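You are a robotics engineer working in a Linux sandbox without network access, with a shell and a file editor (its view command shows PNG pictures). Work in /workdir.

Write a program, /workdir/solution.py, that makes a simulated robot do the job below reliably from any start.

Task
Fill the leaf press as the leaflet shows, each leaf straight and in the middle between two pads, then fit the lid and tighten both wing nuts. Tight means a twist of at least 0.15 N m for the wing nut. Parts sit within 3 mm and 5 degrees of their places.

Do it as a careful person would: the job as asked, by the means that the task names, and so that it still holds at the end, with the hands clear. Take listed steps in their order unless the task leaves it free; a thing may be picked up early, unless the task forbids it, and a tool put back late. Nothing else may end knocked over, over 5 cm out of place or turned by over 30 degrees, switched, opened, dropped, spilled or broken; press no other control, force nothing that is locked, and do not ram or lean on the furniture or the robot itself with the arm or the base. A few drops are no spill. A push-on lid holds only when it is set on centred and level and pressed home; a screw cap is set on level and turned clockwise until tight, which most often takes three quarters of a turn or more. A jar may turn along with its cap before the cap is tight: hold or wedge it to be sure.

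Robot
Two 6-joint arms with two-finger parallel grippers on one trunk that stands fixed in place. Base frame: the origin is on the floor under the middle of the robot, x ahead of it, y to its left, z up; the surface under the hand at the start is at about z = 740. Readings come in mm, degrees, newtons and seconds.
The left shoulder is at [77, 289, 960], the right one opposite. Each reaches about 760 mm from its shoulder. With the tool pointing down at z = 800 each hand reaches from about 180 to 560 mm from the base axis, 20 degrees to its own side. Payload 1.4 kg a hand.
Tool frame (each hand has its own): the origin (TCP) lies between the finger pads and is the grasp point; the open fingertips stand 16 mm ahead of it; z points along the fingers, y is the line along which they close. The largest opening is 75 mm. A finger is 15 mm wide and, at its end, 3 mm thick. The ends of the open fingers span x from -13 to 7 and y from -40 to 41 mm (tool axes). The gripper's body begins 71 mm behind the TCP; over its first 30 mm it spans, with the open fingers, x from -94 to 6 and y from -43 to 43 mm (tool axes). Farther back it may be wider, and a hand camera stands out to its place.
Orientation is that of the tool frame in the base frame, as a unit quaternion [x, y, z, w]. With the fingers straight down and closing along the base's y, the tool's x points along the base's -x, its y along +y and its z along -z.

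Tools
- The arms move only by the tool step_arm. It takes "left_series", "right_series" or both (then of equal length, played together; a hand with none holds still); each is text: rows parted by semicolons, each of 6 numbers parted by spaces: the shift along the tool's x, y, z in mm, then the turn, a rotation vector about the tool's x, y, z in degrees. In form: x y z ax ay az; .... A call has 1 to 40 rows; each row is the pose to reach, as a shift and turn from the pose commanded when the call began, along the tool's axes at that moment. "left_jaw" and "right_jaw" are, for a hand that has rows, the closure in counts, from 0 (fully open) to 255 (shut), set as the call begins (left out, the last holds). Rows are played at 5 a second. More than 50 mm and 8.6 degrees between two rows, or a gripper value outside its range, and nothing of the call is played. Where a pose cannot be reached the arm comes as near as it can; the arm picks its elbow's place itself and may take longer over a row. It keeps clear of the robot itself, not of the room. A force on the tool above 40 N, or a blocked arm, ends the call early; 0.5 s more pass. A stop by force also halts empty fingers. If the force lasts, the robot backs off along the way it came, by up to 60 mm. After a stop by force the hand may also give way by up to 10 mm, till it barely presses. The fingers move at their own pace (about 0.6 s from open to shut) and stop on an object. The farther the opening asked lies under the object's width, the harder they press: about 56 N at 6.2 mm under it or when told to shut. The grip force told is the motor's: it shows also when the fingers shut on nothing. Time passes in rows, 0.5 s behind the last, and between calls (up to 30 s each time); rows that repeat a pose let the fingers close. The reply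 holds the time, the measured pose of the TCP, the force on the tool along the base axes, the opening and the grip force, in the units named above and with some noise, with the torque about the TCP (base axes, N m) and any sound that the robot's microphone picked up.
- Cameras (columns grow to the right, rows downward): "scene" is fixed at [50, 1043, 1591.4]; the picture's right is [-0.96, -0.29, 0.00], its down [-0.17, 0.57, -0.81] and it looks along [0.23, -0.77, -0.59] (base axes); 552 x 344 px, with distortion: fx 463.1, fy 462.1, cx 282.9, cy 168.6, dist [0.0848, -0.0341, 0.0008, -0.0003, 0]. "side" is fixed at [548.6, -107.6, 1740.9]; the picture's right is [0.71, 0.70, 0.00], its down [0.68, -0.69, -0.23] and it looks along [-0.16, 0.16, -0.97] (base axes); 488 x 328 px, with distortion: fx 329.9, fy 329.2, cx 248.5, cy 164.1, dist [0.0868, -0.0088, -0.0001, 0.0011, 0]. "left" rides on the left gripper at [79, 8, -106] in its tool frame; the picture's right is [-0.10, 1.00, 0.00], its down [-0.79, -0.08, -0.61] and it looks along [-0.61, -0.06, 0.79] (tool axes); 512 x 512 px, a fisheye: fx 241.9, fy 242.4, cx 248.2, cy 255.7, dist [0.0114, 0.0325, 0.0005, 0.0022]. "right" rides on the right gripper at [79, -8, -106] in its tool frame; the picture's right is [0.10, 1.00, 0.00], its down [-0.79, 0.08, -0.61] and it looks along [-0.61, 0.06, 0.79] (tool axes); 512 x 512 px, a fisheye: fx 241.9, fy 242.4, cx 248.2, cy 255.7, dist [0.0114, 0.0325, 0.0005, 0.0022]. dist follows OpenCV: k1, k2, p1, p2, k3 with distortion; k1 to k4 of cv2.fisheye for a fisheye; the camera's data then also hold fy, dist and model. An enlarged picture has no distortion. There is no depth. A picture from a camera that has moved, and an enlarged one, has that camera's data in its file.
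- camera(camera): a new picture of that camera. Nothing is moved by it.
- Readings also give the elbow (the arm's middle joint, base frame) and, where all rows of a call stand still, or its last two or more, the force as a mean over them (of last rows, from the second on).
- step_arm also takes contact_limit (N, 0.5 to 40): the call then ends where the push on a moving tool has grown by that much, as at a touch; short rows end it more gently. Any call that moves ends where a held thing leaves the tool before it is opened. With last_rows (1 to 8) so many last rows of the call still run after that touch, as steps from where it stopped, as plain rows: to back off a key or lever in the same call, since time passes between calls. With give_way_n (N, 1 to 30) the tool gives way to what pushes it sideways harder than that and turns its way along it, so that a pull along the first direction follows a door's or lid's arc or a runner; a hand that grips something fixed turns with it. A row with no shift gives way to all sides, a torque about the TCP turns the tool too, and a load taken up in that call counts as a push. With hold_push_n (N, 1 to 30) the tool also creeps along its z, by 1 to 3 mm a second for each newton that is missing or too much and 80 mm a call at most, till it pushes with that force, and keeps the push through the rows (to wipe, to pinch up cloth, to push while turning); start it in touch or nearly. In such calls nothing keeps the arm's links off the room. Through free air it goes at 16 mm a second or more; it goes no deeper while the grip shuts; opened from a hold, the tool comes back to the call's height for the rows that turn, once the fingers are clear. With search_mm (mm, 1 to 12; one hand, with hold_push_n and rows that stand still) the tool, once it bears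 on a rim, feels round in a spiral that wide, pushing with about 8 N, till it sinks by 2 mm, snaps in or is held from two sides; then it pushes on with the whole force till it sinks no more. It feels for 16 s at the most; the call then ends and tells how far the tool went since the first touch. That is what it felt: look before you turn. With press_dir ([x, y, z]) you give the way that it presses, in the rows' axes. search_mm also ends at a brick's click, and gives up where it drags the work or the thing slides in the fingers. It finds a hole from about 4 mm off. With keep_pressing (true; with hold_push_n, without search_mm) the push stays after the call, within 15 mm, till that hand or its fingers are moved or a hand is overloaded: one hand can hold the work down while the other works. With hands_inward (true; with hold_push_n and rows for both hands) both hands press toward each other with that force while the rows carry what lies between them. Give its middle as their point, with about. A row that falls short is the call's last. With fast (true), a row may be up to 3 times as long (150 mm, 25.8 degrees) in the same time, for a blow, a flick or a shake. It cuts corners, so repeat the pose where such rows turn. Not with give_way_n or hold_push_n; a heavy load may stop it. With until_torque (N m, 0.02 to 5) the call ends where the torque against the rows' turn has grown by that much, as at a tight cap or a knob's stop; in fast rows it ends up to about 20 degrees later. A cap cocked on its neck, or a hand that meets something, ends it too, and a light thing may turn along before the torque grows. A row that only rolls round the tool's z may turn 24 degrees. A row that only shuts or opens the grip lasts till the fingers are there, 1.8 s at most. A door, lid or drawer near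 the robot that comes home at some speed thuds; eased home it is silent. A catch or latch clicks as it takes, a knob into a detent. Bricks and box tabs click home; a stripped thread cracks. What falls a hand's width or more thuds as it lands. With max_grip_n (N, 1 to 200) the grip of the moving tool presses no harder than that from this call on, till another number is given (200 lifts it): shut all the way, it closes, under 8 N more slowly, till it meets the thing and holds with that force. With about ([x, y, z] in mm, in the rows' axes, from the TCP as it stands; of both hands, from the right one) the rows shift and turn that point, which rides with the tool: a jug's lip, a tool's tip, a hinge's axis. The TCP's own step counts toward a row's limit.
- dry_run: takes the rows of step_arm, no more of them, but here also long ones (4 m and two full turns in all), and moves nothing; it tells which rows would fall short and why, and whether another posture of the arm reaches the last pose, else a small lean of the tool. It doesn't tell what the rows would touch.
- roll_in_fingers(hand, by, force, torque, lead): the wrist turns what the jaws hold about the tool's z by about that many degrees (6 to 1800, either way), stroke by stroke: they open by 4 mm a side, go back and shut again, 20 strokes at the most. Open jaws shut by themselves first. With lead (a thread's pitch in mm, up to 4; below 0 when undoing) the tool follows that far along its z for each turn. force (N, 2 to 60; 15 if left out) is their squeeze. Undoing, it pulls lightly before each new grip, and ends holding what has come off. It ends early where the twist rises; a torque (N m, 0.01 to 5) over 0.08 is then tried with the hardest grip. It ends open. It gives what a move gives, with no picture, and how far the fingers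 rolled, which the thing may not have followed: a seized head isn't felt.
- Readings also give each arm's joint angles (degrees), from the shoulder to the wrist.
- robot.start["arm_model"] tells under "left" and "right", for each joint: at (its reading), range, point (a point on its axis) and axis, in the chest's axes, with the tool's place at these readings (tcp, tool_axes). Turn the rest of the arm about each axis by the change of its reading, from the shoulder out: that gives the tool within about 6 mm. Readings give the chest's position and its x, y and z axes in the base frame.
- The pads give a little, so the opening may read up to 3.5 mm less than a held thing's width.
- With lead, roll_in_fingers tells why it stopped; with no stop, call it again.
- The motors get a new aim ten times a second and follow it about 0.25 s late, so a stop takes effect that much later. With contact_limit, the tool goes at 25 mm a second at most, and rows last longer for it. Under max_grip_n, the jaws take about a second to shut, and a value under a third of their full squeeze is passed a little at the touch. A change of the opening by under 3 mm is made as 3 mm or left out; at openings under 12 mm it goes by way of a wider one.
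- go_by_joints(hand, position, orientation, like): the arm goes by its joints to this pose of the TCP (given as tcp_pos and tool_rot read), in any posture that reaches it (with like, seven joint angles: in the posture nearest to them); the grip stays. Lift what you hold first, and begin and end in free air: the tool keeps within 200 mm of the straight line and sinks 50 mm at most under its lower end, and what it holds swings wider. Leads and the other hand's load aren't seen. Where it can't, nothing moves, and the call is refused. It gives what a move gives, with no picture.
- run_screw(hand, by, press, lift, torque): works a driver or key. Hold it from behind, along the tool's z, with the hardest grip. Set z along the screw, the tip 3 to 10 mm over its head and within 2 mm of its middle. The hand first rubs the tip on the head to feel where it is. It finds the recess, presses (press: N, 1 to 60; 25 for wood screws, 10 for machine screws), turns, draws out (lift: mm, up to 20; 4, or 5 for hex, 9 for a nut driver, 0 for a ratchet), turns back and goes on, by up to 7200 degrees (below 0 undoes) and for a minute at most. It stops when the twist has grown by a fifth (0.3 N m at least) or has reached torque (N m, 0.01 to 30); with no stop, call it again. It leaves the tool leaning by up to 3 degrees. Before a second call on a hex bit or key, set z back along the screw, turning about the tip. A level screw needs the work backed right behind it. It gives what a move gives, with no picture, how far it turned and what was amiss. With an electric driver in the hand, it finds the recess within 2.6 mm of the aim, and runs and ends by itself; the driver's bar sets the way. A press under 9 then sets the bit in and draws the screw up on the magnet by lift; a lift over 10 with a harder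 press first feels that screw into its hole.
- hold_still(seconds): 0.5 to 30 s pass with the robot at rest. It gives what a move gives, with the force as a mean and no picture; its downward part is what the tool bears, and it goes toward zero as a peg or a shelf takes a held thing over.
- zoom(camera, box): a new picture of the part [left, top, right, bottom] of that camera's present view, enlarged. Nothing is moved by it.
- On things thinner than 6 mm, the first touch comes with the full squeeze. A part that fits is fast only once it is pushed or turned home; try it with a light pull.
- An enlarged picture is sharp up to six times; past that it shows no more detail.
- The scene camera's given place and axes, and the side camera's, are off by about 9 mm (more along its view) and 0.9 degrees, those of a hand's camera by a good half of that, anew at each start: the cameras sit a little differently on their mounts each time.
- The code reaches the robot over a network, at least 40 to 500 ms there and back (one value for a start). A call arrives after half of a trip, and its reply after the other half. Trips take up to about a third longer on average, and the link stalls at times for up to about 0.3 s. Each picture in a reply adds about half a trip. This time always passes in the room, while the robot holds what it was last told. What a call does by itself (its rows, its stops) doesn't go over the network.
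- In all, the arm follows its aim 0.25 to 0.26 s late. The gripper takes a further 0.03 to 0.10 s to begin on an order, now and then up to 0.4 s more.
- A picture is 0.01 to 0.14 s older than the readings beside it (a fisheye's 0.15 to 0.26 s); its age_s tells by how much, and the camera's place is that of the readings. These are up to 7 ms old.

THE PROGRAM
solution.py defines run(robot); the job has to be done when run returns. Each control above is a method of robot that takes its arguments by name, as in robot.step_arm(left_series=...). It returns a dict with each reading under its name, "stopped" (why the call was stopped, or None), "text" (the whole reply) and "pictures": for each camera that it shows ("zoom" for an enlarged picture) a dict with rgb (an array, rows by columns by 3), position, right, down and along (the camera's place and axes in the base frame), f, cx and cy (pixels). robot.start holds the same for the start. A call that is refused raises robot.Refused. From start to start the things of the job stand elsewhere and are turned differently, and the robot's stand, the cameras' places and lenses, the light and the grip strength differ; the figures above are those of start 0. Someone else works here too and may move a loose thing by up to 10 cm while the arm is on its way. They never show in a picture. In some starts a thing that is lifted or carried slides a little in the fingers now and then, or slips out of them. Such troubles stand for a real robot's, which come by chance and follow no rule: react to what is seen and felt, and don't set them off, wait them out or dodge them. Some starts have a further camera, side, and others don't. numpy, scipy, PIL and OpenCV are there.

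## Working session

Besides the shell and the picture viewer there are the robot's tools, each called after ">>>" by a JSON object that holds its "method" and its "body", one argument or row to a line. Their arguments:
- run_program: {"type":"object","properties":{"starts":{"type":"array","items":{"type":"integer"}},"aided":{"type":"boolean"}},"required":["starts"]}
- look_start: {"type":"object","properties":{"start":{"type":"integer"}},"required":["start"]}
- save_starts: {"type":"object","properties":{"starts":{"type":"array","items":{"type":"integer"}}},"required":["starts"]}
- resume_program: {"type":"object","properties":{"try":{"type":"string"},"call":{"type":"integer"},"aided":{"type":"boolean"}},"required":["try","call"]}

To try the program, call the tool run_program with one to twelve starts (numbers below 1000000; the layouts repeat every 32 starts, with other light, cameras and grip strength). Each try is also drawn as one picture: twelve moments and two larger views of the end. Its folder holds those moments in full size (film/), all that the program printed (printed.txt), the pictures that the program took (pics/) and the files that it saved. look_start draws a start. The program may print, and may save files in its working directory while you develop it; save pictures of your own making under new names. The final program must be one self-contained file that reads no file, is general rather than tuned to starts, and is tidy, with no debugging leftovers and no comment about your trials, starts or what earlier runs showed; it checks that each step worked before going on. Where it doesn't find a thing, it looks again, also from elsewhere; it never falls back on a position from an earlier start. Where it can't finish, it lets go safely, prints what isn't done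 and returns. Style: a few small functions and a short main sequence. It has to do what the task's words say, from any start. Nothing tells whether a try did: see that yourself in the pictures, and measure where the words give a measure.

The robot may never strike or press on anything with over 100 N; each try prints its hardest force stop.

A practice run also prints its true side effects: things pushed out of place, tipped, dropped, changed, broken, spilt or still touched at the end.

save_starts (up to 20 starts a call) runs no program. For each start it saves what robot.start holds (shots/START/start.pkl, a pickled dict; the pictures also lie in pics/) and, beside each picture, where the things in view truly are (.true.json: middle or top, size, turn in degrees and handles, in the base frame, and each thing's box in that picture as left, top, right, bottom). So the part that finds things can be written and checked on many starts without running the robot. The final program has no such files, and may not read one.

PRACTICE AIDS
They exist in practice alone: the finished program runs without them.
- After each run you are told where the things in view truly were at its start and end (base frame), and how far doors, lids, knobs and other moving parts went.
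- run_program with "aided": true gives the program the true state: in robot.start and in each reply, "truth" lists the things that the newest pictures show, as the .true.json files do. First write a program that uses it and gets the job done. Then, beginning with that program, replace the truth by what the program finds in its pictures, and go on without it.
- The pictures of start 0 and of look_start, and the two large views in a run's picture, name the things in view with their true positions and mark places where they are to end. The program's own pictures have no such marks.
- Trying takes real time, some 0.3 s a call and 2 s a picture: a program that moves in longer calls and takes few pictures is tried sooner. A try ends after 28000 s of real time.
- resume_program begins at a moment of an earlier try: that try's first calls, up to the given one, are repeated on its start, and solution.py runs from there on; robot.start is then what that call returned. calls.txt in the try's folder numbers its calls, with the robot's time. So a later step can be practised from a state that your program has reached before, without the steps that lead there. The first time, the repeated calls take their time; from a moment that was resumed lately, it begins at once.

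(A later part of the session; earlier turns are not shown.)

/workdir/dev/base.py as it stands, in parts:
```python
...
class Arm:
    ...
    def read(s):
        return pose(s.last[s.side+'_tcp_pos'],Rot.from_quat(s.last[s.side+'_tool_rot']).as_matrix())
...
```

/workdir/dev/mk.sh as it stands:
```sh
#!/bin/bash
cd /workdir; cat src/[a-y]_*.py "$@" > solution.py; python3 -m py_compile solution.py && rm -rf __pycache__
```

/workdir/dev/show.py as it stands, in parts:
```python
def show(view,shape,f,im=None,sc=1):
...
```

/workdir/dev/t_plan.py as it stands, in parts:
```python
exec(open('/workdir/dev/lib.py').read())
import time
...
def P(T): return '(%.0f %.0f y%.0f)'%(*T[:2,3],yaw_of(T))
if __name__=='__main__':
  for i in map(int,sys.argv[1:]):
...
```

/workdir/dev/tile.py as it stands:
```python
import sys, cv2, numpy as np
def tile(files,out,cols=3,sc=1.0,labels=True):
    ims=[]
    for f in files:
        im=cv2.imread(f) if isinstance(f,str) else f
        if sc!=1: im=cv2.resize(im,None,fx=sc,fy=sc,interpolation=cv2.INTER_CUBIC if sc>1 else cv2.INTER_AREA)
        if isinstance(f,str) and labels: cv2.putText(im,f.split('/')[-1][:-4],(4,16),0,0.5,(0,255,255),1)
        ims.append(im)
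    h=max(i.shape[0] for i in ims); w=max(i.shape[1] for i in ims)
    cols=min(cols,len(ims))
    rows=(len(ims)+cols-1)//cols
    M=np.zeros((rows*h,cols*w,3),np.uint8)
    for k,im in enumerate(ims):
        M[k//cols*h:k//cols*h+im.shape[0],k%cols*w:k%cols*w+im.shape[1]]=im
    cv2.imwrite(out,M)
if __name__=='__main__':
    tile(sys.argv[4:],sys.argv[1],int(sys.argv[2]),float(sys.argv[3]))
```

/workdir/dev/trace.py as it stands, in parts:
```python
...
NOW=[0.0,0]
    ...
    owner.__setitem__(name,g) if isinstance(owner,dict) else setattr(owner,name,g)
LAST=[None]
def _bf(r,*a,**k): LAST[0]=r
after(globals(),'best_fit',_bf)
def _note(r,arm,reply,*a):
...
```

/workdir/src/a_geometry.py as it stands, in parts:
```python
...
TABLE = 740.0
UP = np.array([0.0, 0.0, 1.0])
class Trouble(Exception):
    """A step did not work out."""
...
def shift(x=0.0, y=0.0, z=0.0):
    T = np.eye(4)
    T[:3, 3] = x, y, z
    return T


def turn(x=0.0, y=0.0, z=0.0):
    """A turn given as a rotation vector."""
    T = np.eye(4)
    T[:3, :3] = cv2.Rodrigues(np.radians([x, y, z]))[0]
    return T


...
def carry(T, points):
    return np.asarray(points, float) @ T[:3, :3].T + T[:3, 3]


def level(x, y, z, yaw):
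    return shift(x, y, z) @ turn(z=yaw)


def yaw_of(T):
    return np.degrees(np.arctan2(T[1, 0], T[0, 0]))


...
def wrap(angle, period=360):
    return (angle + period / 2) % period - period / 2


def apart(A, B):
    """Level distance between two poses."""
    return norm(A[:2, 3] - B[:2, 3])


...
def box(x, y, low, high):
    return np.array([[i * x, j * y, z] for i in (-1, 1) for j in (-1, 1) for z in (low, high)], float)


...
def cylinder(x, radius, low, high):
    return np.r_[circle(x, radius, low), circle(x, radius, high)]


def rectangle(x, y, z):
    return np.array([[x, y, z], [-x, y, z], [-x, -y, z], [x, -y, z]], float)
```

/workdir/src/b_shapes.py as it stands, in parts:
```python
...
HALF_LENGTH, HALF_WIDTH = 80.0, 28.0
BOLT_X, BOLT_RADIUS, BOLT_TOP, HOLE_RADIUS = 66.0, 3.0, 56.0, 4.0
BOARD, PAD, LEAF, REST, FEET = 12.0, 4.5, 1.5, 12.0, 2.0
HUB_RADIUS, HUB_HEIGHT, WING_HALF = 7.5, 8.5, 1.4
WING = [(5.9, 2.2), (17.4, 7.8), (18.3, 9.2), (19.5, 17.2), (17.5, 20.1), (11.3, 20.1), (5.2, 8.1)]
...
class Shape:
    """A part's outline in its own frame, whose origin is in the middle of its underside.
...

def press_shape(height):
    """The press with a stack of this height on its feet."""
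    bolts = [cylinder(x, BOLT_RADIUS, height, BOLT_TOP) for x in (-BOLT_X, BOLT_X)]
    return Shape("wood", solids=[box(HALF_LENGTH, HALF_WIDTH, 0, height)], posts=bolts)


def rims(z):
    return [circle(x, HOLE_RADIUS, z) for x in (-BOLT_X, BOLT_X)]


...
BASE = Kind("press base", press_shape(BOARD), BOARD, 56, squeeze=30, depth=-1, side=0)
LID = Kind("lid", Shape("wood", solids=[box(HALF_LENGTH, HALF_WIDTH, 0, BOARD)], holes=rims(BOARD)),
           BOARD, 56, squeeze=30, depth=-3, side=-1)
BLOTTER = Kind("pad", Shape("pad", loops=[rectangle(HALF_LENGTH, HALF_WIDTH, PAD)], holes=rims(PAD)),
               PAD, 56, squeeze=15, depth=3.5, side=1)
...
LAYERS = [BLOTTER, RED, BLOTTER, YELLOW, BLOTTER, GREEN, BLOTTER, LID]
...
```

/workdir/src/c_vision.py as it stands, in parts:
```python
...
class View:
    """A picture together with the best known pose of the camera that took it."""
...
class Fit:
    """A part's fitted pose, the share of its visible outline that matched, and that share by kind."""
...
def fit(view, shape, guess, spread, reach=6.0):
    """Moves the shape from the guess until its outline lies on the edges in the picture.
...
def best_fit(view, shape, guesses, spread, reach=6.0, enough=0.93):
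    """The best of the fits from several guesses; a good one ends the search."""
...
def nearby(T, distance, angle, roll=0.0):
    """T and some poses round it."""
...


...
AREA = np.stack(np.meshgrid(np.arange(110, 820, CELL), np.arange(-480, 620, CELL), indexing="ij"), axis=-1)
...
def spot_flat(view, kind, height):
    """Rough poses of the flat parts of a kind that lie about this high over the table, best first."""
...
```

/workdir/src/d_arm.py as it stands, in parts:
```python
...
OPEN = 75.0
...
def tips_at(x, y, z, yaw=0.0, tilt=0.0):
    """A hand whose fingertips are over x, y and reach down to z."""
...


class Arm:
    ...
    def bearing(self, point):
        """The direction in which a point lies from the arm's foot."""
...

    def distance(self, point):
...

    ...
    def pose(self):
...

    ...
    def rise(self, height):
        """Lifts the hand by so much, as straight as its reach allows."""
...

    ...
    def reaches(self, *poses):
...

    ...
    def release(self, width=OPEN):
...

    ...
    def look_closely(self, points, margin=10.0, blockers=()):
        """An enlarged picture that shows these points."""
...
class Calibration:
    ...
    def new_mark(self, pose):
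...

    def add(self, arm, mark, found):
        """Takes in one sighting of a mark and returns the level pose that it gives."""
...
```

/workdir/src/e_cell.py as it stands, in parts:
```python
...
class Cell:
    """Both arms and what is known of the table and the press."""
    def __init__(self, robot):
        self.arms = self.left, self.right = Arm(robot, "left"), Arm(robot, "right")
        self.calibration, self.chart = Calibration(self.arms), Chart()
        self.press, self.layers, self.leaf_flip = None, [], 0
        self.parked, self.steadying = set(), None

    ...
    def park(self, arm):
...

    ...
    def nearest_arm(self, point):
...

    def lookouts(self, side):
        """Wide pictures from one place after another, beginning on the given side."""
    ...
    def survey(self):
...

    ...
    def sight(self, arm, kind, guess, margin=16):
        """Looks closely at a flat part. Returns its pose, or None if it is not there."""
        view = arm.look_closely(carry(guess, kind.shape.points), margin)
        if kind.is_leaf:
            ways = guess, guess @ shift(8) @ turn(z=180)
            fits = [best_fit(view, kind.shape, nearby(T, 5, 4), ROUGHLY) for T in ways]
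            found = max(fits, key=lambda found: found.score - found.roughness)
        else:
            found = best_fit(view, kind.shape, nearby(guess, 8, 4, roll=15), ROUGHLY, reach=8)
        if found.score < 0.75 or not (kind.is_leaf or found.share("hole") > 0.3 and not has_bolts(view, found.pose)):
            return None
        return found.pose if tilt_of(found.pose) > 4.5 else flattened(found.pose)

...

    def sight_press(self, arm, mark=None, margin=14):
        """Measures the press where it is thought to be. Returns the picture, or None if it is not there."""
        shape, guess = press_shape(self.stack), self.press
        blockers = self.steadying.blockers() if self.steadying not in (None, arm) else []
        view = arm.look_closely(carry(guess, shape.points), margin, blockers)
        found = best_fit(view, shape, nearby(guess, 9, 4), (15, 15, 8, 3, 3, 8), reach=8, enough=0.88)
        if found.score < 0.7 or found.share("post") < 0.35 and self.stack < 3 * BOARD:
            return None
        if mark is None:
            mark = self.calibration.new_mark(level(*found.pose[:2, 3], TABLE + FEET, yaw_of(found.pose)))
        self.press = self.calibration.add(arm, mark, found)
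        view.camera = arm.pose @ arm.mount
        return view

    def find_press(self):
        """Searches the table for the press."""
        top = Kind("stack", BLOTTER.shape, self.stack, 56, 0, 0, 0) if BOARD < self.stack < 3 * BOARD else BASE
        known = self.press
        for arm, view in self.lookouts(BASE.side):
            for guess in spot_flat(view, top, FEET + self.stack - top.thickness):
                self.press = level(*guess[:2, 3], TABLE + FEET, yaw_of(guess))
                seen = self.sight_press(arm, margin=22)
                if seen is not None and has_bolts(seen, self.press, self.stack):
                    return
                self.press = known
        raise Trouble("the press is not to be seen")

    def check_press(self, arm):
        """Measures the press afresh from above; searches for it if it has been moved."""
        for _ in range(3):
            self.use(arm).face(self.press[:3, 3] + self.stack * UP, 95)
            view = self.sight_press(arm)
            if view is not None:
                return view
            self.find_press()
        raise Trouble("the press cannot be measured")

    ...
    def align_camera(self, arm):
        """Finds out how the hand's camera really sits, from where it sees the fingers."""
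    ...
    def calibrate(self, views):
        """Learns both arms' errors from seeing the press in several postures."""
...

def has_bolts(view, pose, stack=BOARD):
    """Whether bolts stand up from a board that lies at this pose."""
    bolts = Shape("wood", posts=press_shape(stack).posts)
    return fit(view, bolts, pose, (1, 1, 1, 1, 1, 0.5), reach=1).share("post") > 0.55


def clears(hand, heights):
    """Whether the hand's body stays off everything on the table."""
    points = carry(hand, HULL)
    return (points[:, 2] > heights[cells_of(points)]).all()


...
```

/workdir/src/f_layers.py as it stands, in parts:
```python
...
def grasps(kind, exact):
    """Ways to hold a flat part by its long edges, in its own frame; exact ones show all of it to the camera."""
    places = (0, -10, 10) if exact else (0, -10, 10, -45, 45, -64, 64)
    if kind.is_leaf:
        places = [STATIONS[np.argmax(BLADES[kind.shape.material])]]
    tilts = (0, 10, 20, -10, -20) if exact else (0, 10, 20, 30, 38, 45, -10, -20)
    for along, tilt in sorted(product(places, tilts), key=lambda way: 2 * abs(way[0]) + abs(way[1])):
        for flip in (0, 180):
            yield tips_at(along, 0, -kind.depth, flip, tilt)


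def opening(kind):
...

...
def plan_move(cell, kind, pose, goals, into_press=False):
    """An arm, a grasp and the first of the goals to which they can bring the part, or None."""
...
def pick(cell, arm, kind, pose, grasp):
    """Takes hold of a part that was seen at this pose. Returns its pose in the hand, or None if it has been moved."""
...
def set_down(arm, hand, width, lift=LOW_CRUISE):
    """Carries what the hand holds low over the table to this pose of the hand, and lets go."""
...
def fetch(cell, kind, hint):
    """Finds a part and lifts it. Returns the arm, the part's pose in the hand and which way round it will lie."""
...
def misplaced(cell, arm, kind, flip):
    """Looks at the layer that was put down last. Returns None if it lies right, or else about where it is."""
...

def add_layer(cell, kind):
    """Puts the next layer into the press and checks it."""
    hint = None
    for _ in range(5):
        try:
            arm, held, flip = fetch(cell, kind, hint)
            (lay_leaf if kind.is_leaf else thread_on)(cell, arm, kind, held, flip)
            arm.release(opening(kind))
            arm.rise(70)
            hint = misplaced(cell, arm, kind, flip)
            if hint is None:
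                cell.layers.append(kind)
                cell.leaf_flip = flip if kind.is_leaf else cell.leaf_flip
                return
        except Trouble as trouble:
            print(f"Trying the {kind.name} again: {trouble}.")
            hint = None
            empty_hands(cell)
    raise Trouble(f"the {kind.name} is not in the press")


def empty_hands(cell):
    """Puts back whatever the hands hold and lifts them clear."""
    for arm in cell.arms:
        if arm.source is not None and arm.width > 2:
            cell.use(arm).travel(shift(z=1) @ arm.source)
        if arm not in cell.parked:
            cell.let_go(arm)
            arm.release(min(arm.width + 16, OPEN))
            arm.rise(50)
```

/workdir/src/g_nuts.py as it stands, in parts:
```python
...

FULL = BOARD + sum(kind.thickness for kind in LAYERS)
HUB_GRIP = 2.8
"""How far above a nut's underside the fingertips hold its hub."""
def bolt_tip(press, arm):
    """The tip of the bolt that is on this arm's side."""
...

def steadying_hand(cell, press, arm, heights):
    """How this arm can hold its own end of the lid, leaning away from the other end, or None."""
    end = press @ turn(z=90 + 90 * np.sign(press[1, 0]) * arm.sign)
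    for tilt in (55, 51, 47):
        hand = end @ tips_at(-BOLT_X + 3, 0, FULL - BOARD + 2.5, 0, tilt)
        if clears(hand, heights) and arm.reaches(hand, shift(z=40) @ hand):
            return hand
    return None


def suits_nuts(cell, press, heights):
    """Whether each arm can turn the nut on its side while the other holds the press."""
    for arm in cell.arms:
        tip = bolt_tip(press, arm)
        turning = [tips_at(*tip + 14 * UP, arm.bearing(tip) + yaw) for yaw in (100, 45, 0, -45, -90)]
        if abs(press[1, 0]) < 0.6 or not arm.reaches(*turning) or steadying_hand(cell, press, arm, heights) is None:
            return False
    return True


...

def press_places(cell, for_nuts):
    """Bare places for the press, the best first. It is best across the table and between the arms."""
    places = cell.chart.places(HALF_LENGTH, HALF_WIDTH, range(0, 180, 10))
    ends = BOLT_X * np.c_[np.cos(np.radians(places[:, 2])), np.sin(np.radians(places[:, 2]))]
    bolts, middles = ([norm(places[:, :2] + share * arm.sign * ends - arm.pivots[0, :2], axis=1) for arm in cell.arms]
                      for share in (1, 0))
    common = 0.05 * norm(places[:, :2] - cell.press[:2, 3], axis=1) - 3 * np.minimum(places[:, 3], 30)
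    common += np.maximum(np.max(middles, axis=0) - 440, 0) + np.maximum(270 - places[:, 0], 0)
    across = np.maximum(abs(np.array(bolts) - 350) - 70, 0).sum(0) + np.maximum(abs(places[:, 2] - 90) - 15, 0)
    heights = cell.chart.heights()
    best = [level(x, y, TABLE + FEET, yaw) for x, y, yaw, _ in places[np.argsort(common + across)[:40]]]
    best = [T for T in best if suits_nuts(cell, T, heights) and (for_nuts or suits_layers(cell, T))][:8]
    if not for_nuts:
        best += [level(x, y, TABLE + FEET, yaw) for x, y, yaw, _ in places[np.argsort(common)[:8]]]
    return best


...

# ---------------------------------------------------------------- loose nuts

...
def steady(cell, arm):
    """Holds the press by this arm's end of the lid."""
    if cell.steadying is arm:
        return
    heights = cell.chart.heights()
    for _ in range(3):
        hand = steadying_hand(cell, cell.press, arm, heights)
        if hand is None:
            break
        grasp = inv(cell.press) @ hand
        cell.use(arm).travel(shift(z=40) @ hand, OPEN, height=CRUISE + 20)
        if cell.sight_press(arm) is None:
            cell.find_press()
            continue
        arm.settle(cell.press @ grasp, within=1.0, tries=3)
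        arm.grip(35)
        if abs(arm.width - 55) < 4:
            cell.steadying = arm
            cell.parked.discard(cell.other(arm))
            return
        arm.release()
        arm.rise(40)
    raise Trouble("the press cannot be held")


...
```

```bash
cd /workdir && cut -c1-150 runs/017_start10/printed.txt | sed -n '14,92p'
```

```text
[69 p16] sight_press right (295.4 45.8 742.5 y106.4 t0.0) raw(296.6 43.9 744.0 y106.5 t0.7) s0.95 r0.12 post0.92 hole0.00
[94 p23] plan_move press base (295.4 45.8 742.5 y106.4 t0.0) right at0 tilt0 -> (300.0 50.0 742.0 y100.0 t0.0)
[100 p24] sight_press right (295.2 44.4 741.9 y106.1 t0.0) raw(295.6 44.7 741.4 y106.1 t0.2) s0.98 r0.11 post0.95 hole0.00
[111 p24] pick press base w55.7
[120 p25] sight_press right (299.5 52.3 741.5 y100.5 t0.0) raw(299.2 51.5 740.3 y100.6 t0.2) s0.90 r0.21 post0.95 hole0.00
[122 p26] sight_press right (299.9 52.0 742.1 y100.5 t0.0) raw(299.7 52.0 742.2 y100.4 t0.2) s0.96 r0.13 post0.94 hole0.00
[125 p27] sight_press right (300.3 52.8 741.4 y100.5 t0.0) raw(299.8 52.7 741.0 y100.4 t0.2) s0.90 r0.18 post0.77 hole0.00
[129 p28] sight_press right (301.5 52.5 741.6 y100.6 t0.0) raw(300.8 51.9 741.2 y100.4 t0.2) s0.95 r0.14 post0.89 hole0.00
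[132 p29] sight_press right (301.8 52.5 742.9 y100.8 t0.0) raw(301.7 52.4 743.5 y100.7 t0.2) s0.95 r0.12 post0.90 hole0.00
[136 p30] sight_press right (301.5 52.1 742.3 y100.6 t0.0) raw(302.0 53.2 742.7 y100.6 t0.1) s0.94 r0.16 post0.86 hole0.00
[139 p31] sight_press right (300.4 51.7 742.4 y100.5 t0.0) raw(300.1 51.2 742.9 y100.5 t0.3) s0.91 r0.18 post0.79 hole0.00
[148 p32] sight_press left (299.1 52.6 741.7 y100.8 t0.0) raw(298.4 49.2 741.5 y100.2 t0.1) s0.96 r0.13 post0.94 hole0.00
[151 p33] sight_press left (300.3 51.9 743.1 y100.7 t0.0) raw(300.5 53.6 743.9 y100.8 t0.3) s0.96 r0.09 post0.96 hole0.00
[156 p34] sight_press left (299.9 51.8 741.8 y100.8 t0.0) raw(300.1 51.8 741.7 y100.9 t0.1) s0.94 r0.14 post0.83 hole0.00
[158 p35] sight_press left (299.8 52.0 741.7 y100.8 t0.0) raw(299.9 52.0 741.6 y100.8 t0.4) s0.95 r0.12 post0.93 hole0.00
[163 p36] sight_press left (300.0 51.1 741.1 y100.9 t0.0) raw(299.2 52.1 740.2 y101.1 t0.3) s0.96 r0.12 post0.92 hole0.00
[165 p37] sight_press left (300.4 51.1 741.7 y100.9 t0.0) raw(299.3 52.2 740.3 y101.0 t0.7) s0.91 r0.16 post0.83 hole0.00
[173 p39] sight right lid (488.0 -92.0 748.0 y18.0 t0.0) -> None s0.49 r0.54 post0.00 hole0.12
[173 p40] sight right lid (542.0 -124.0 748.0 y96.0 t0.0) -> (545.9 -123.2 748.8 y103.9 t7.8) s1.00 r0.07 post0.00 hole1.00
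[182 p43] sight left pad (278.0 312.0 748.0 y90.0 t0.0) -> (278.7 311.8 752.6 y88.6 t0.0) s0.96 r0.10 post0.00 hole0.96
[182 p43] plan_move pad (278.7 311.8 752.6 y88.6 t0.0) left at0 tilt0 -> (300.4 51.1 753.7 y100.9 t0.0)
[187 p44] sight left pad (278.7 311.8 752.6 y88.6 t0.0) -> None s0.96 r0.09 post0.00 hole1.00
[187 p44] pick pad MOVED
[192 p46] sight left pad (278.0 312.0 748.0 y90.0 t0.0) -> (279.0 312.6 752.8 y89.0 t0.0) s0.96 r0.09 post0.00 hole0.88
[192 p46] plan_move pad (279.0 312.6 752.8 y89.0 t0.0) left at0 tilt0 -> (300.4 51.1 753.7 y100.9 t0.0)
[196 p47] sight left pad (279.0 312.6 752.8 y89.0 t0.0) -> (277.6 310.8 751.7 y88.9 t0.0) s0.96 r0.09 post0.00 hole0.88
[206 p47] pick pad w55.7
[207 p48] measure_load [-0.98 -0.17  1.35  0.81 -0.    0.05] w55.7 s0.99 r0.06 post0.00 hole0.92
[212 p49] sight_press left (300.5 50.2 742.1 y100.5 t0.0) raw(300.5 50.4 742.3 y100.5 t0.2) s0.98 r0.07 post0.95 hole0.00
[213 p50] measure_load [ 0.02 -0.02  0.11 -0.04 -0.   -0.  ] w55.7 s0.96 r0.09 post0.00 hole0.92
[227 p51] measure_load [-0.05  0.02 -0.08  0.01  0.37  0.01] w55.7 s0.95 r0.10 post0.00 hole0.88
[234 p52] sight_press left (298.8 49.5 744.2 y100.6 t0.0) raw(298.3 50.5 745.8 y100.6 t2.3) s0.85 r0.24 post0.59 hole0.00
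[234 p52] misplaced pad OK [-0.05 -0.16  0.4   0.45 -0.27  0.02] s0.94 r0.12 post0.00 hole0.75
[242 p54] sight right red leaf (360.0 -130.0 748.0 y96.0 t0.0) -> (358.3 -119.5 750.4 y-81.2 t0.0) s0.95 r0.19 post0.00 hole0.00
[242 p54] plan_move red leaf (358.3 -119.5 750.4 y-81.2 t0.0) right at6 tilt0 -> (298.8 49.5 760.7 y100.6 t0.0)
[248 p55] sight right red leaf (358.3 -119.5 750.4 y-81.2 t0.0) -> (355.5 -118.7 752.2 y-81.5 t0.0) s0.34 r0.72 post0.00 hole0.00
[261 p55] pick red leaf w38.3
[262 p56] measure_load [-0.85 -2.15 -0.43 -0.33 -0.45 -0.27] w38.3 s0.95 r0.17 post0.00 hole0.00
[270 p57] sight_press right (303.2 50.8 737.0 y100.7 t0.0) raw(304.8 52.7 733.3 y101.0 t0.9) s0.81 r0.27 post0.56 hole0.00
[272 p58] measure_load [ 0.91  0.06 -1.57  0.65 -0.79 -0.03] w38.3 s0.95 r0.18 post0.00 hole0.00
[289 p59] sight_press right (296.2 49.9 744.6 y100.8 t0.0) raw(295.8 48.4 746.8 y100.7 t1.5) s0.78 r0.33 post0.72 hole0.00
[289 p59] misplaced red leaf BAD [ -1.49 -10.01  -2.9    0.17  -0.49   0.25] s0.97 r0.15 post0.00 hole0.00
[299 p60] sight left red leaf (306.3 50.3 758.2 y101.0 t0.5) -> (307.9 48.8 758.8 y100.6 t0.0) s0.41 r0.65 post0.00 hole0.00
[299 p60] plan_move red leaf (307.9 48.8 758.8 y100.6 t0.0) right at1 tilt20 -> (296.2 49.9 761.1 y100.8 t0.0)
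[308 p61] sight right red leaf (307.9 48.8 758.8 y100.6 t0.0) -> (306.0 48.9 759.0 y100.9 t0.0) s0.35 r0.71 post0.00 hole0.00
[321 p61] pick red leaf w38.0
[322 p62] measure_load [-0.33 -2.4   3.62  3.5  -2.18 -5.74] w38.0 s0.97 r0.15 post0.00 hole0.00
[325 p63] sight_press right (297.3 51.3 744.7 y100.7 t0.0) raw(298.0 49.7 746.8 y100.6 t0.3) s0.82 r0.28 post0.78 hole0.00
[327 p64] measure_load [-0.3  -0.05  0.34 -0.09  0.13  0.01] w38.0 s0.93 r0.18 post0.00 hole0.00
[343 p65] sight_press right (297.4 51.8 743.7 y101.0 t0.0) raw(297.7 52.1 744.9 y101.0 t0.9) s0.87 r0.21 post0.77 hole0.00
[343 p65] misplaced red leaf OK [ 1.24 -0.42 -2.4   0.42 -0.36 -0.23] s0.99 r0.13 post0.00 hole0.00
[351 p67] sight left pad (364.0 308.0 748.0 y90.0 t0.0) -> (363.4 309.0 752.0 y88.4 t0.0) s0.95 r0.09 post0.00 hole0.96
[351 p67] plan_move pad (363.4 309.0 752.0 y88.4 t0.0) left at0 tilt0 -> (297.4 51.8 761.7 y101.0 t0.0)
[356 p68] sight left pad (363.4 309.0 752.0 y88.4 t0.0) -> (361.4 309.4 751.2 y88.6 t0.0) s0.97 r0.08 post0.00 hole0.92
[367 p68] pick pad w55.7
[369 p69] measure_load [ 0.88 -0.55  1.65  0.68 -0.86  0.03] w55.7 s0.98 r0.07 post0.00 hole1.00
[373 p70] sight_press left (300.6 52.4 745.3 y100.2 t0.0) raw(303.2 53.9 752.1 y100.5 t1.7) s0.91 r0.15 post0.72 hole0.00
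[375 p71] measure_load [ 0.    0.02  0.01  0.05 -0.   -0.01] w55.7 s0.98 r0.08 post0.00 hole0.96
[389 p72] measure_load [ 0.02 -0.04  0.12 -0.04 -0.08  0.  ] w55.7 s0.96 r0.09 post0.00 hole1.00
[390 p73] measure_load [-0.03  0.01 -0.06  0.01  0.08  0.  ] w55.7 s0.96 r0.09 post0.00 hole0.92
[393 p74] sight_press left (302.7 52.4 745.8 y100.5 t0.0) raw(305.1 53.8 752.7 y100.8 t0.9) s0.91 r0.16 post0.74 hole0.00
[395 p75] measure_load [-0.01  0.   -0.02 -0.02 -0.05  0.01] w55.7 s0.95 r0.10 post0.00 hole0.79
[406 p76] measure_load [ 0.01  0.    0.01  0.    0.02 -0.01] w55.7 s0.97 r0.08 post0.00 hole1.00
[408 p77] measure_load [-0.01 -0.01  0.02  0.01  0.05  0.  ] w55.7 s0.96 r0.09 post0.00 hole0.88
[410 p78] sight_press left (303.1 51.3 745.3 y100.3 t0.0) raw(305.1 52.6 751.3 y100.6 t0.6) s0.90 r0.15 post0.69 hole0.00
[412 p79] measure_load [ 0.03  0.03 -0.04  0.01 -0.04 -0.01] w55.7 s0.99 r0.07 post0.00 hole0.96
[424 p80] measure_load [-0.02 -0.02  0.01  0.    0.04  0.01] w55.7 s0.96 r0.09 post0.00 hole0.92
[425 p81] measure_load [ 0.02  0.03 -0.   -0.01  0.03  0.  ] w55.7 s0.96 r0.09 post0.00 hole0.92
[428 p82] sight_press left (304.3 51.2 745.1 y100.4 t0.0) raw(306.2 52.3 750.8 y100.6 t1.6) s0.95 r0.13 post0.85 hole0.00
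[430 p83] measure_load [-0.02 -0.14 -6.77 -0.79  1.4   0.03] w55.4 s0.97 r0.09 post0.00 hole0.92
[444 p84] measure_load [-0.06 -0.02 -0.11  0.02  0.01  0.01] w55.4 s0.97 r0.08 post0.00 hole0.96
[445 p85] measure_load [ 0.02 -0.01  0.06 -0.07  0.05 -0.  ] w55.4 s0.95 r0.10 post0.00 hole0.79
[445 p85] TROUBLE in thread_on : the pad does not go over the bolts
Trying the pad again: the pad does not go over the bolts.
[458 p87] sight left pad (362.0 310.0 748.0 y90.0 t0.0) -> (362.4 310.5 752.7 y88.2 t0.0) s0.99 r0.06 post0.00 hole0.96
[458 p87] plan_move pad (362.4 310.5 752.7 y88.2 t0.0) left at0 tilt0 -> (304.3 51.2 763.1 y100.4 t0.0)
[463 p88] sight left pad (362.4 310.5 752.7 y88.2 t0.0) -> None s0.96 r0.09 post0.00 hole0.96
[463 p88] pick pad MOVED
[468 p90] sight left pad (364.0 310.0 748.0 y90.0 t0.0) -> (362.7 310.4 752.6 y88.2 t0.0) s0.95 r0.10 post0.00 hole1.00
```

```bash
cd /workdir && P=runs/017_start10/pics; python3 dev/tile.py view/t.png 4 0.62 $(ls $P/*.png | sed -n '48p;53p;56p;61p;63p;69p;74p;78p' ); ls $P/*.png | head -8
```

```text
runs/017_start10/pics/000_left.png
runs/017_start10/pics/000_right.png
runs/017_start10/pics/000_scene.png
runs/017_start10/pics/000_side.png
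runs/017_start10/pics/004_zoom.png
runs/017_start10/pics/006_zoom.png
runs/017_start10/pics/010_zoom.png
runs/017_start10/pics/013_zoom.png
```

View /workdir/view/t.png

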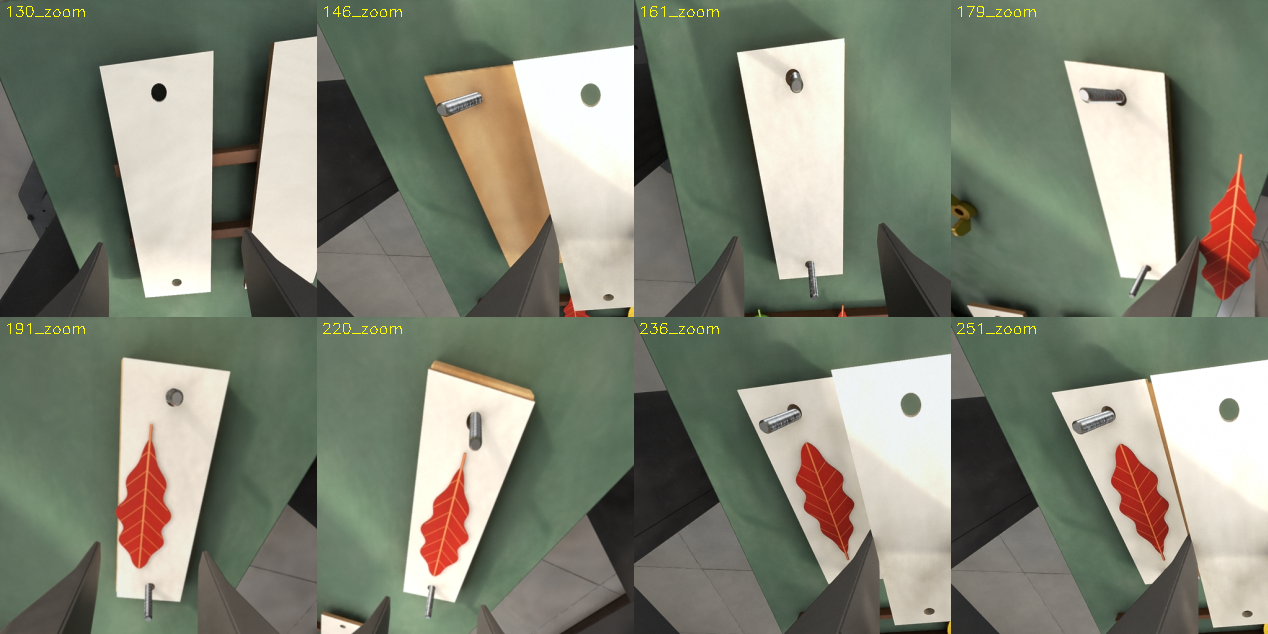

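```bash
cd /workdir
cat dev/show.py; cat runs/017_start10/pics/236_zoom.json | head -c 600; echo; sed -n '50,60p' runs/017_start0/calls.txt | cut -c1-200
```

```text
def show(view,shape,f,im=None,sc=1):
    if im is None:
        im=cv2.resize(np.ascontiguousarray(view.lens['rgb'][:,:,::-1]),None,fx=sc,fy=sc,interpolation=cv2.INTER_CUBIC)
        e=cv2.resize(view.blind,None,fx=sc,fy=sc); im[cv2.morphologyEx(e,cv2.MORPH_GRADIENT,np.ones((2,2)))>0]=(255,128,0)
    P,uv,n,k=outline(view,shape,f.pose)
    m=f.matched if len(f.matched)==len(uv) else np.ones(len(uv),bool)
    for u,ok in zip(uv,m): cv2.circle(im,tuple(int(x) for x in np.round(((u+.5)*sc-.5)*16)),12,(255,0,255) if ok else (0,0,255),-1,cv2.LINE_AA,4)
    if len(uv): cv2.putText(im,'%.2f'%f.score,tuple(int(x) for x in uv.mean(0)*sc),0,.5,(255,0,0),1)
    return im
{"position": [364.2, 133.1, 926.1], "right": [0.9961, 0.0557, 0.0687], "down": [-0.0028, -0.7566, 0.6539], "along": [0.0883, -0.6515, -0.7535], "f": 373.6, "cx": 447.4, "cy": 379.2, "age_s": 0.202}
50 100.7 s step_arm
51 101.0 s zoom
52 104.6 s step_arm
53 107.2 s step_arm
54 109.8 s step_arm
55 113.1 s step_arm
56 114.3 s step_arm
57 118.1 s step_arm
```

```bash
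cd /workdir && python3 - <<'E'
import json
for t in json.load(open('shots/10/pics/000_side.true.json'))['things']: print(t['name'],t['centre'],t['size'])
E
python3 - <<'E'
s=open('/workdir/src/b_shapes.py').read()
old=s[s.index("def press_shape(height):"):s.index("def rims(z):")]
new='''def press_shape(height):
    """The bolts and the top one of the boards or pads, in a press that is filled to this height."""
    bolts = [cylinder(x, BOLT_RADIUS, height, BOLT_TOP) for x in (-BOLT_X, BOLT_X)]
    if BOARD < height < FULL - 1:
        return Shape("pad", loops=[rectangle(HALF_LENGTH, HALF_WIDTH, height)], posts=bolts)
    return Shape("wood", solids=[box(HALF_LENGTH, HALF_WIDTH, height - BOARD, height)], posts=bolts)


'''
s=s.replace(old,new)
s=s.replace("HUB_RADIUS, HUB_HEIGHT","FULL = 2 * BOARD + 4 * PAD + 3 * LEAF\nHUB_RADIUS, HUB_HEIGHT",1)
s=s.replace("12.0, 4.5, 1.5, 12.0, 2.0","12.0, 4.5, 2.0, 12.0, 2.0")
open('/workdir/src/b_shapes.py','w').write(s)

s=open('/workdir/src/g_nuts.py').read()
s=s.replace("FULL = BOARD + sum(kind.thickness for kind in LAYERS)\n","")
old=s[s.index("def press_places("):s.index("# ---------------------------------------------------------------- loose nuts")]
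new='''def press_places(cell):
    """Bare places for the press, the best first. It is best across the table and between the arms."""
    places = cell.chart.places(HALF_LENGTH, HALF_WIDTH, range(0, 180, 10))
    ends = BOLT_X * np.c_[np.cos(np.radians(places[:, 2])), np.sin(np.radians(places[:, 2]))]
    bolts, middles = ([norm(places[:, :2] + share * arm.sign * ends - arm.pivots[0, :2], axis=1) for arm in cell.arms]
                      for share in (1, 0))
    common = 0.05 * norm(places[:, :2] - cell.press[:2, 3], axis=1) - 3 * np.minimum(places[:, 3], 30)
    common += np.maximum(np.max(middles, axis=0) - 440, 0) + np.maximum(270 - places[:, 0], 0)
    across = np.maximum(abs(np.array(bolts) - 350) - 70, 0).sum(0) + np.maximum(abs(places[:, 2] - 90) - 15, 0)
    best = [level(x, y, TABLE + FEET, yaw) for x, y, yaw, _ in places[np.argsort(common + across)[:40]]]
    best = [T for T in best if suits(cell, T)][:8]
    if cell.layers != LAYERS:
        best += [level(x, y, TABLE + FEET, yaw) for x, y, yaw, _ in places[np.argsort(common)[:8]]]
    return best


def place_press(cell):
    """Moves the press, if need be, to where both arms can work on it."""
    cell.survey()
    cell.check_press(cell.nearest_arm(cell.press[:3, 3]))
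    if suits(cell, cell.press):
        return
    plan = plan_move(cell, BASE, cell.press, [T @ turn(z=flip) for T in press_places(cell) for flip in (0, 180)])
    if plan is None:
        raise Trouble("there is no room for the press within reach of both hands")
    arm, grasp, goal = plan
    held = pick(cell, arm, BASE, cell.press, grasp)
    if held is None:
        raise Trouble("the press has been moved")
    set_down(arm, shift(z=0.5) @ goal @ inv(held), OPEN)
    cell.press = goal
    cell.check_press(arm)
    if apart(cell.press, goal) > 10:
        raise Trouble("the press is not where it was put")


'''
s=s.replace(old,new)
old=s[s.index("def suits_nuts("):s.index("def press_places(")]
new='''def suits(cell, press):
    """Whether both arms reach the press, and each can turn the nut on its side while the other holds the lid."""
    full = cell.layers == LAYERS
    heights = cell.chart.heights() if full else np.full(AREA.shape[:2], TABLE)
    for arm in cell.arms:
        tip = bolt_tip(press, arm)
        turning = [tips_at(*tip + 14 * UP, arm.bearing(tip) + yaw) for yaw in (100, 45, 0, -45, -90)]
        if abs(press[1, 0]) < 0.6 or not arm.reaches(*turning) or steadying_hand(press, arm, heights) is None:
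            return False
    return full or all(arm.distance(press[:3, 3]) < 490 for arm in cell.arms)


'''
s=s.replace(old,new).replace("steadying_hand(cell, press, arm, heights)","steadying_hand(press, arm, heights)").replace("steadying_hand(cell, cell.press","steadying_hand(cell.press")
open('/workdir/src/g_nuts.py','w').write(s)

s=open('/workdir/src/e_cell.py').read()
s=s.replace('''found.share("hole") > 0.3 and not has_bolts(view, found.pose)):''','''found.share("hole") > 0.3):''')
old=s[s.index("    def sight_press("):s.index("    def check_press(")]
new='''    def sight_press(self, arm, mark=None, margin=14):
        """Measures the press where it is thought to be. Returns the picture, or None if it is not there."""
        shape, guess = press_shape(self.stack), self.press
        blockers = [carry(guess, cylinder(x, 20, FULL, BOLT_TOP + 20)) for x in self.nuts]
        if self.steadying not in (None, arm):
            blockers += self.steadying.blockers()
        view = arm.look_closely(carry(guess, shape.points), margin, blockers)
        found = best_fit(view, shape, nearby(guess, 9, 4), (15, 15, 8, 3, 3, 8), reach=8, enough=0.88)
        if found.score < 0.7 or found.share("post") < 0.35 and not self.nuts:
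            return None
        if self.layers:
            found.pose = fit(view, Shape("wood", posts=shape.posts), found.pose, (0.5, 0.5, 0.01, 0.01, 0.01, 0.3), 1.5).pose
        if mark is None:
            mark = self.calibration.new_mark(level(*found.pose[:2, 3], TABLE + FEET, yaw_of(found.pose)))
        self.press = self.calibration.add(arm, mark, found)
        view.camera = arm.pose @ arm.mount
        return view

    def find_press(self):
        """Searches the table for the press."""
        top = BLOTTER if press_shape(self.stack).material == "pad" else LID
        known = self.press
        for arm, view in self.lookouts(BASE.side):
            for guess in spot_flat(view, top, FEET + self.stack - top.thickness):
                self.press = level(*guess[:2, 3], TABLE + FEET, yaw_of(guess))
                if known is not None and abs(wrap(yaw_of(guess) - yaw_of(known))) > 90:
                    self.press = self.press @ turn(z=180)
                if self.sight_press(arm, margin=22) is not None and self.bolts_show > 0.55:
                    return
                self.press = known
        raise Trouble("the press is not to be seen")

'''
s=s.replace(old,new)
s=s.replace('''        if found.score < 0.7 or found.share("post") < 0.35 and not self.nuts:
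            return None''','''        if found.score < 0.7 or found.share("post") < 0.5 and not self.nuts:
            return None''').replace(" and self.bolts_show > 0.55","")
old=s[s.index("def has_bolts("):s.index("def clears(")]
s=s.replace(old,'')
s=s.replace("self.press, self.layers, self.leaf_flip = None, [], 0","self.press, self.layers, self.leaf_flip, self.nuts = None, [], 0, []")
open('/workdir/src/e_cell.py','w').write(s)

s=open('/workdir/src/f_layers.py').read()
old=s[s.index("def add_layer("):s.index("def empty_hands(")]
new='''def add_layer(cell, kind):
    """Puts the next layer into the press and checks it."""
    hint = None
    for _ in range(3):
        arm, held, flip = fetch(cell, kind, hint)
        (lay_leaf if kind.is_leaf else thread_on)(cell, arm, kind, held, flip)
        arm.release(opening(kind))
        arm.rise(70)
        hint = misplaced(cell, arm, kind, flip)
        if hint is None:
            cell.layers.append(kind)
            cell.leaf_flip = flip if kind.is_leaf else cell.leaf_flip
            return
    raise Trouble(f"the {kind.name} does not lie right")


def persist(step, cell, *details, tries=5):
    """Repeats a step, from empty hands, until it works."""
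    for _ in range(tries - 1):
        try:
            return step(cell, *details)
        except Trouble as trouble:
            print(f"Trying again, because {trouble}.")
            empty_hands(cell)
    return step(cell, *details)


'''
s=s.replace(old,new)
open('/workdir/src/f_layers.py','w').write(s)
E
cat > src/z_main.py <<'E'


def run(robot):
    cell = Cell(robot)
    for arm in cell.arms:
        cell.align_camera(arm)
    cell.find_press()
    cell.calibrate(4)
    persist(place_press, cell)
    cell.calibrate(6)
    persist(free_the_leaves, cell)
    for kind in LAYERS:
        persist(add_layer, cell, kind)
    persist(place_press, cell)
    for arm in cell.arms:
        cell.park(arm)
E
python3 - <<'E'
s=open('/workdir/dev/trace.py').read()
s=s.replace("def _bf(r,*a,**k): LAST[0]=r\n",'''def _bf(r,view,shape,guesses,spread,*a,**k):
    if LAST[0] is None or LAST[1]!=NOW[1] or LAST[2] is not shape or r.score>LAST[0].score: LAST[:]=r,NOW[1],shape
    with open('fits.pkl','ab') as f: pickle.dump(dict(n=NOW[1],lens={k:v for k,v in view.lens.items() if k!='rgb'},camera=view.camera,blind=np.packbits(view.blind),shape=vars(shape),guess=guesses[0],spread=spread,pose=r.pose,matched=r.matched,score=r.score),f)
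''').replace("LAST=[None]","LAST=[None,0,0]")
open('/workdir/dev/trace.py','w').write(s)
E
cat > dev/fits.py <<'E'
exec(open('/workdir/dev/lib.py').read())
def load_fits(d):
    pics=[p for p in sorted(glob.glob(d+'/pics/*.png'),key=lambda p:int(os.path.basename(p).split('_')[0])) if int(os.path.basename(p).split('_')[0])>0]
    out=[]
    with open(d+'/fits.pkl','rb') as f:
        while 1:
            try: r=pickle.load(f)
            except EOFError: break
            r['file']=pics[r['n']-1] if r['n']<=len(pics) else None; out.append(r)
    return out,pics
def view_of(r):
    rgb=cv2.imread(r['file'])[...,::-1]; v=View(dict(r['lens'],rgb=rgb),r['camera']); v.blind=np.unpackbits(r['blind'])[:rgb.shape[0]*rgb.shape[1]].reshape(rgb.shape[:2])
    sh=Shape(**{k:x for k,x in r['shape'].items() if k!='points'}); return v,sh
if __name__=='__main__':
    d=glob.glob('/workdir/runs/%s*'%sys.argv[1])[0]; F,pics=load_fits(d); ims=[]
    for n in map(int,sys.argv[2:]):
        rs=[r for r in F if r['n']==n]; im=None
        if not rs: im=cv2.imread(pics[n-1])
        for mat in dict.fromkeys(r['shape']['material'] for r in rs):
            r=max((r for r in rs if r['shape']['material']==mat),key=lambda r:r['score']); v,sh=view_of(r); f=Fit(r['pose'],r['matched']); im=show(v,sh,f,im)
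        cv2.putText(im,'p%d'%n,(4,20),0,.7,(0,255,255),2); ims.append(im)
    k=len(ims); tile(ims,'/workdir/view/t.png',min(k,3 if k<7 else 4),1.0 if k<3 else .8 if k<7 else .6)
E
dev/mk.sh dev/trace.py src/z_main.py
```

```text
press base [306.0, 40.0, 769.0] [160.0, 56.0, 58.0]
blotting pad [298.0, 308.0, 754.0] [160.0, 56.0, 5.0]
red oak leaf [367.0, -123.0, 753.0] [100.0, 39.0, 2.0]
blotting pad [383.0, 305.0, 754.0] [160.0, 56.0, 5.0]
yellow beech leaf [452.0, -112.0, 753.0] [100.0, 40.0, 2.0]
blotting pad [468.0, 303.0, 754.0] [160.0, 56.0, 5.0]
green salal leaf [283.0, -134.0, 753.0] [100.0, 40.0, 2.0]
blotting pad [553.0, 301.0, 754.0] [160.0, 56.0, 5.0]
press lid [555.0, -132.0, 758.0] [160.0, 56.0, 12.0]
wing nut [462.0, 102.0, 750.0] [39.0, 15.0, 20.0]
wing nut [563.0, 61.0, 746.0] [39.0, 15.0, 20.0]
leaf rest [409.0, -117.0, 746.0] [62.0, 320.0, 12.0]
oak tray [375.0, 590.0, 751.0] [245.0, 245.0, 22.0]
pad rest [425.0, 304.0, 746.0] [62.0, 320.0, 12.0]
twin vase [557.0, 600.0, 789.0] [120.0, 52.0, 98.0]Traceback (most recent call last):
  File "<stdin>", line 2, in <module>
KeyError: 'size'
```

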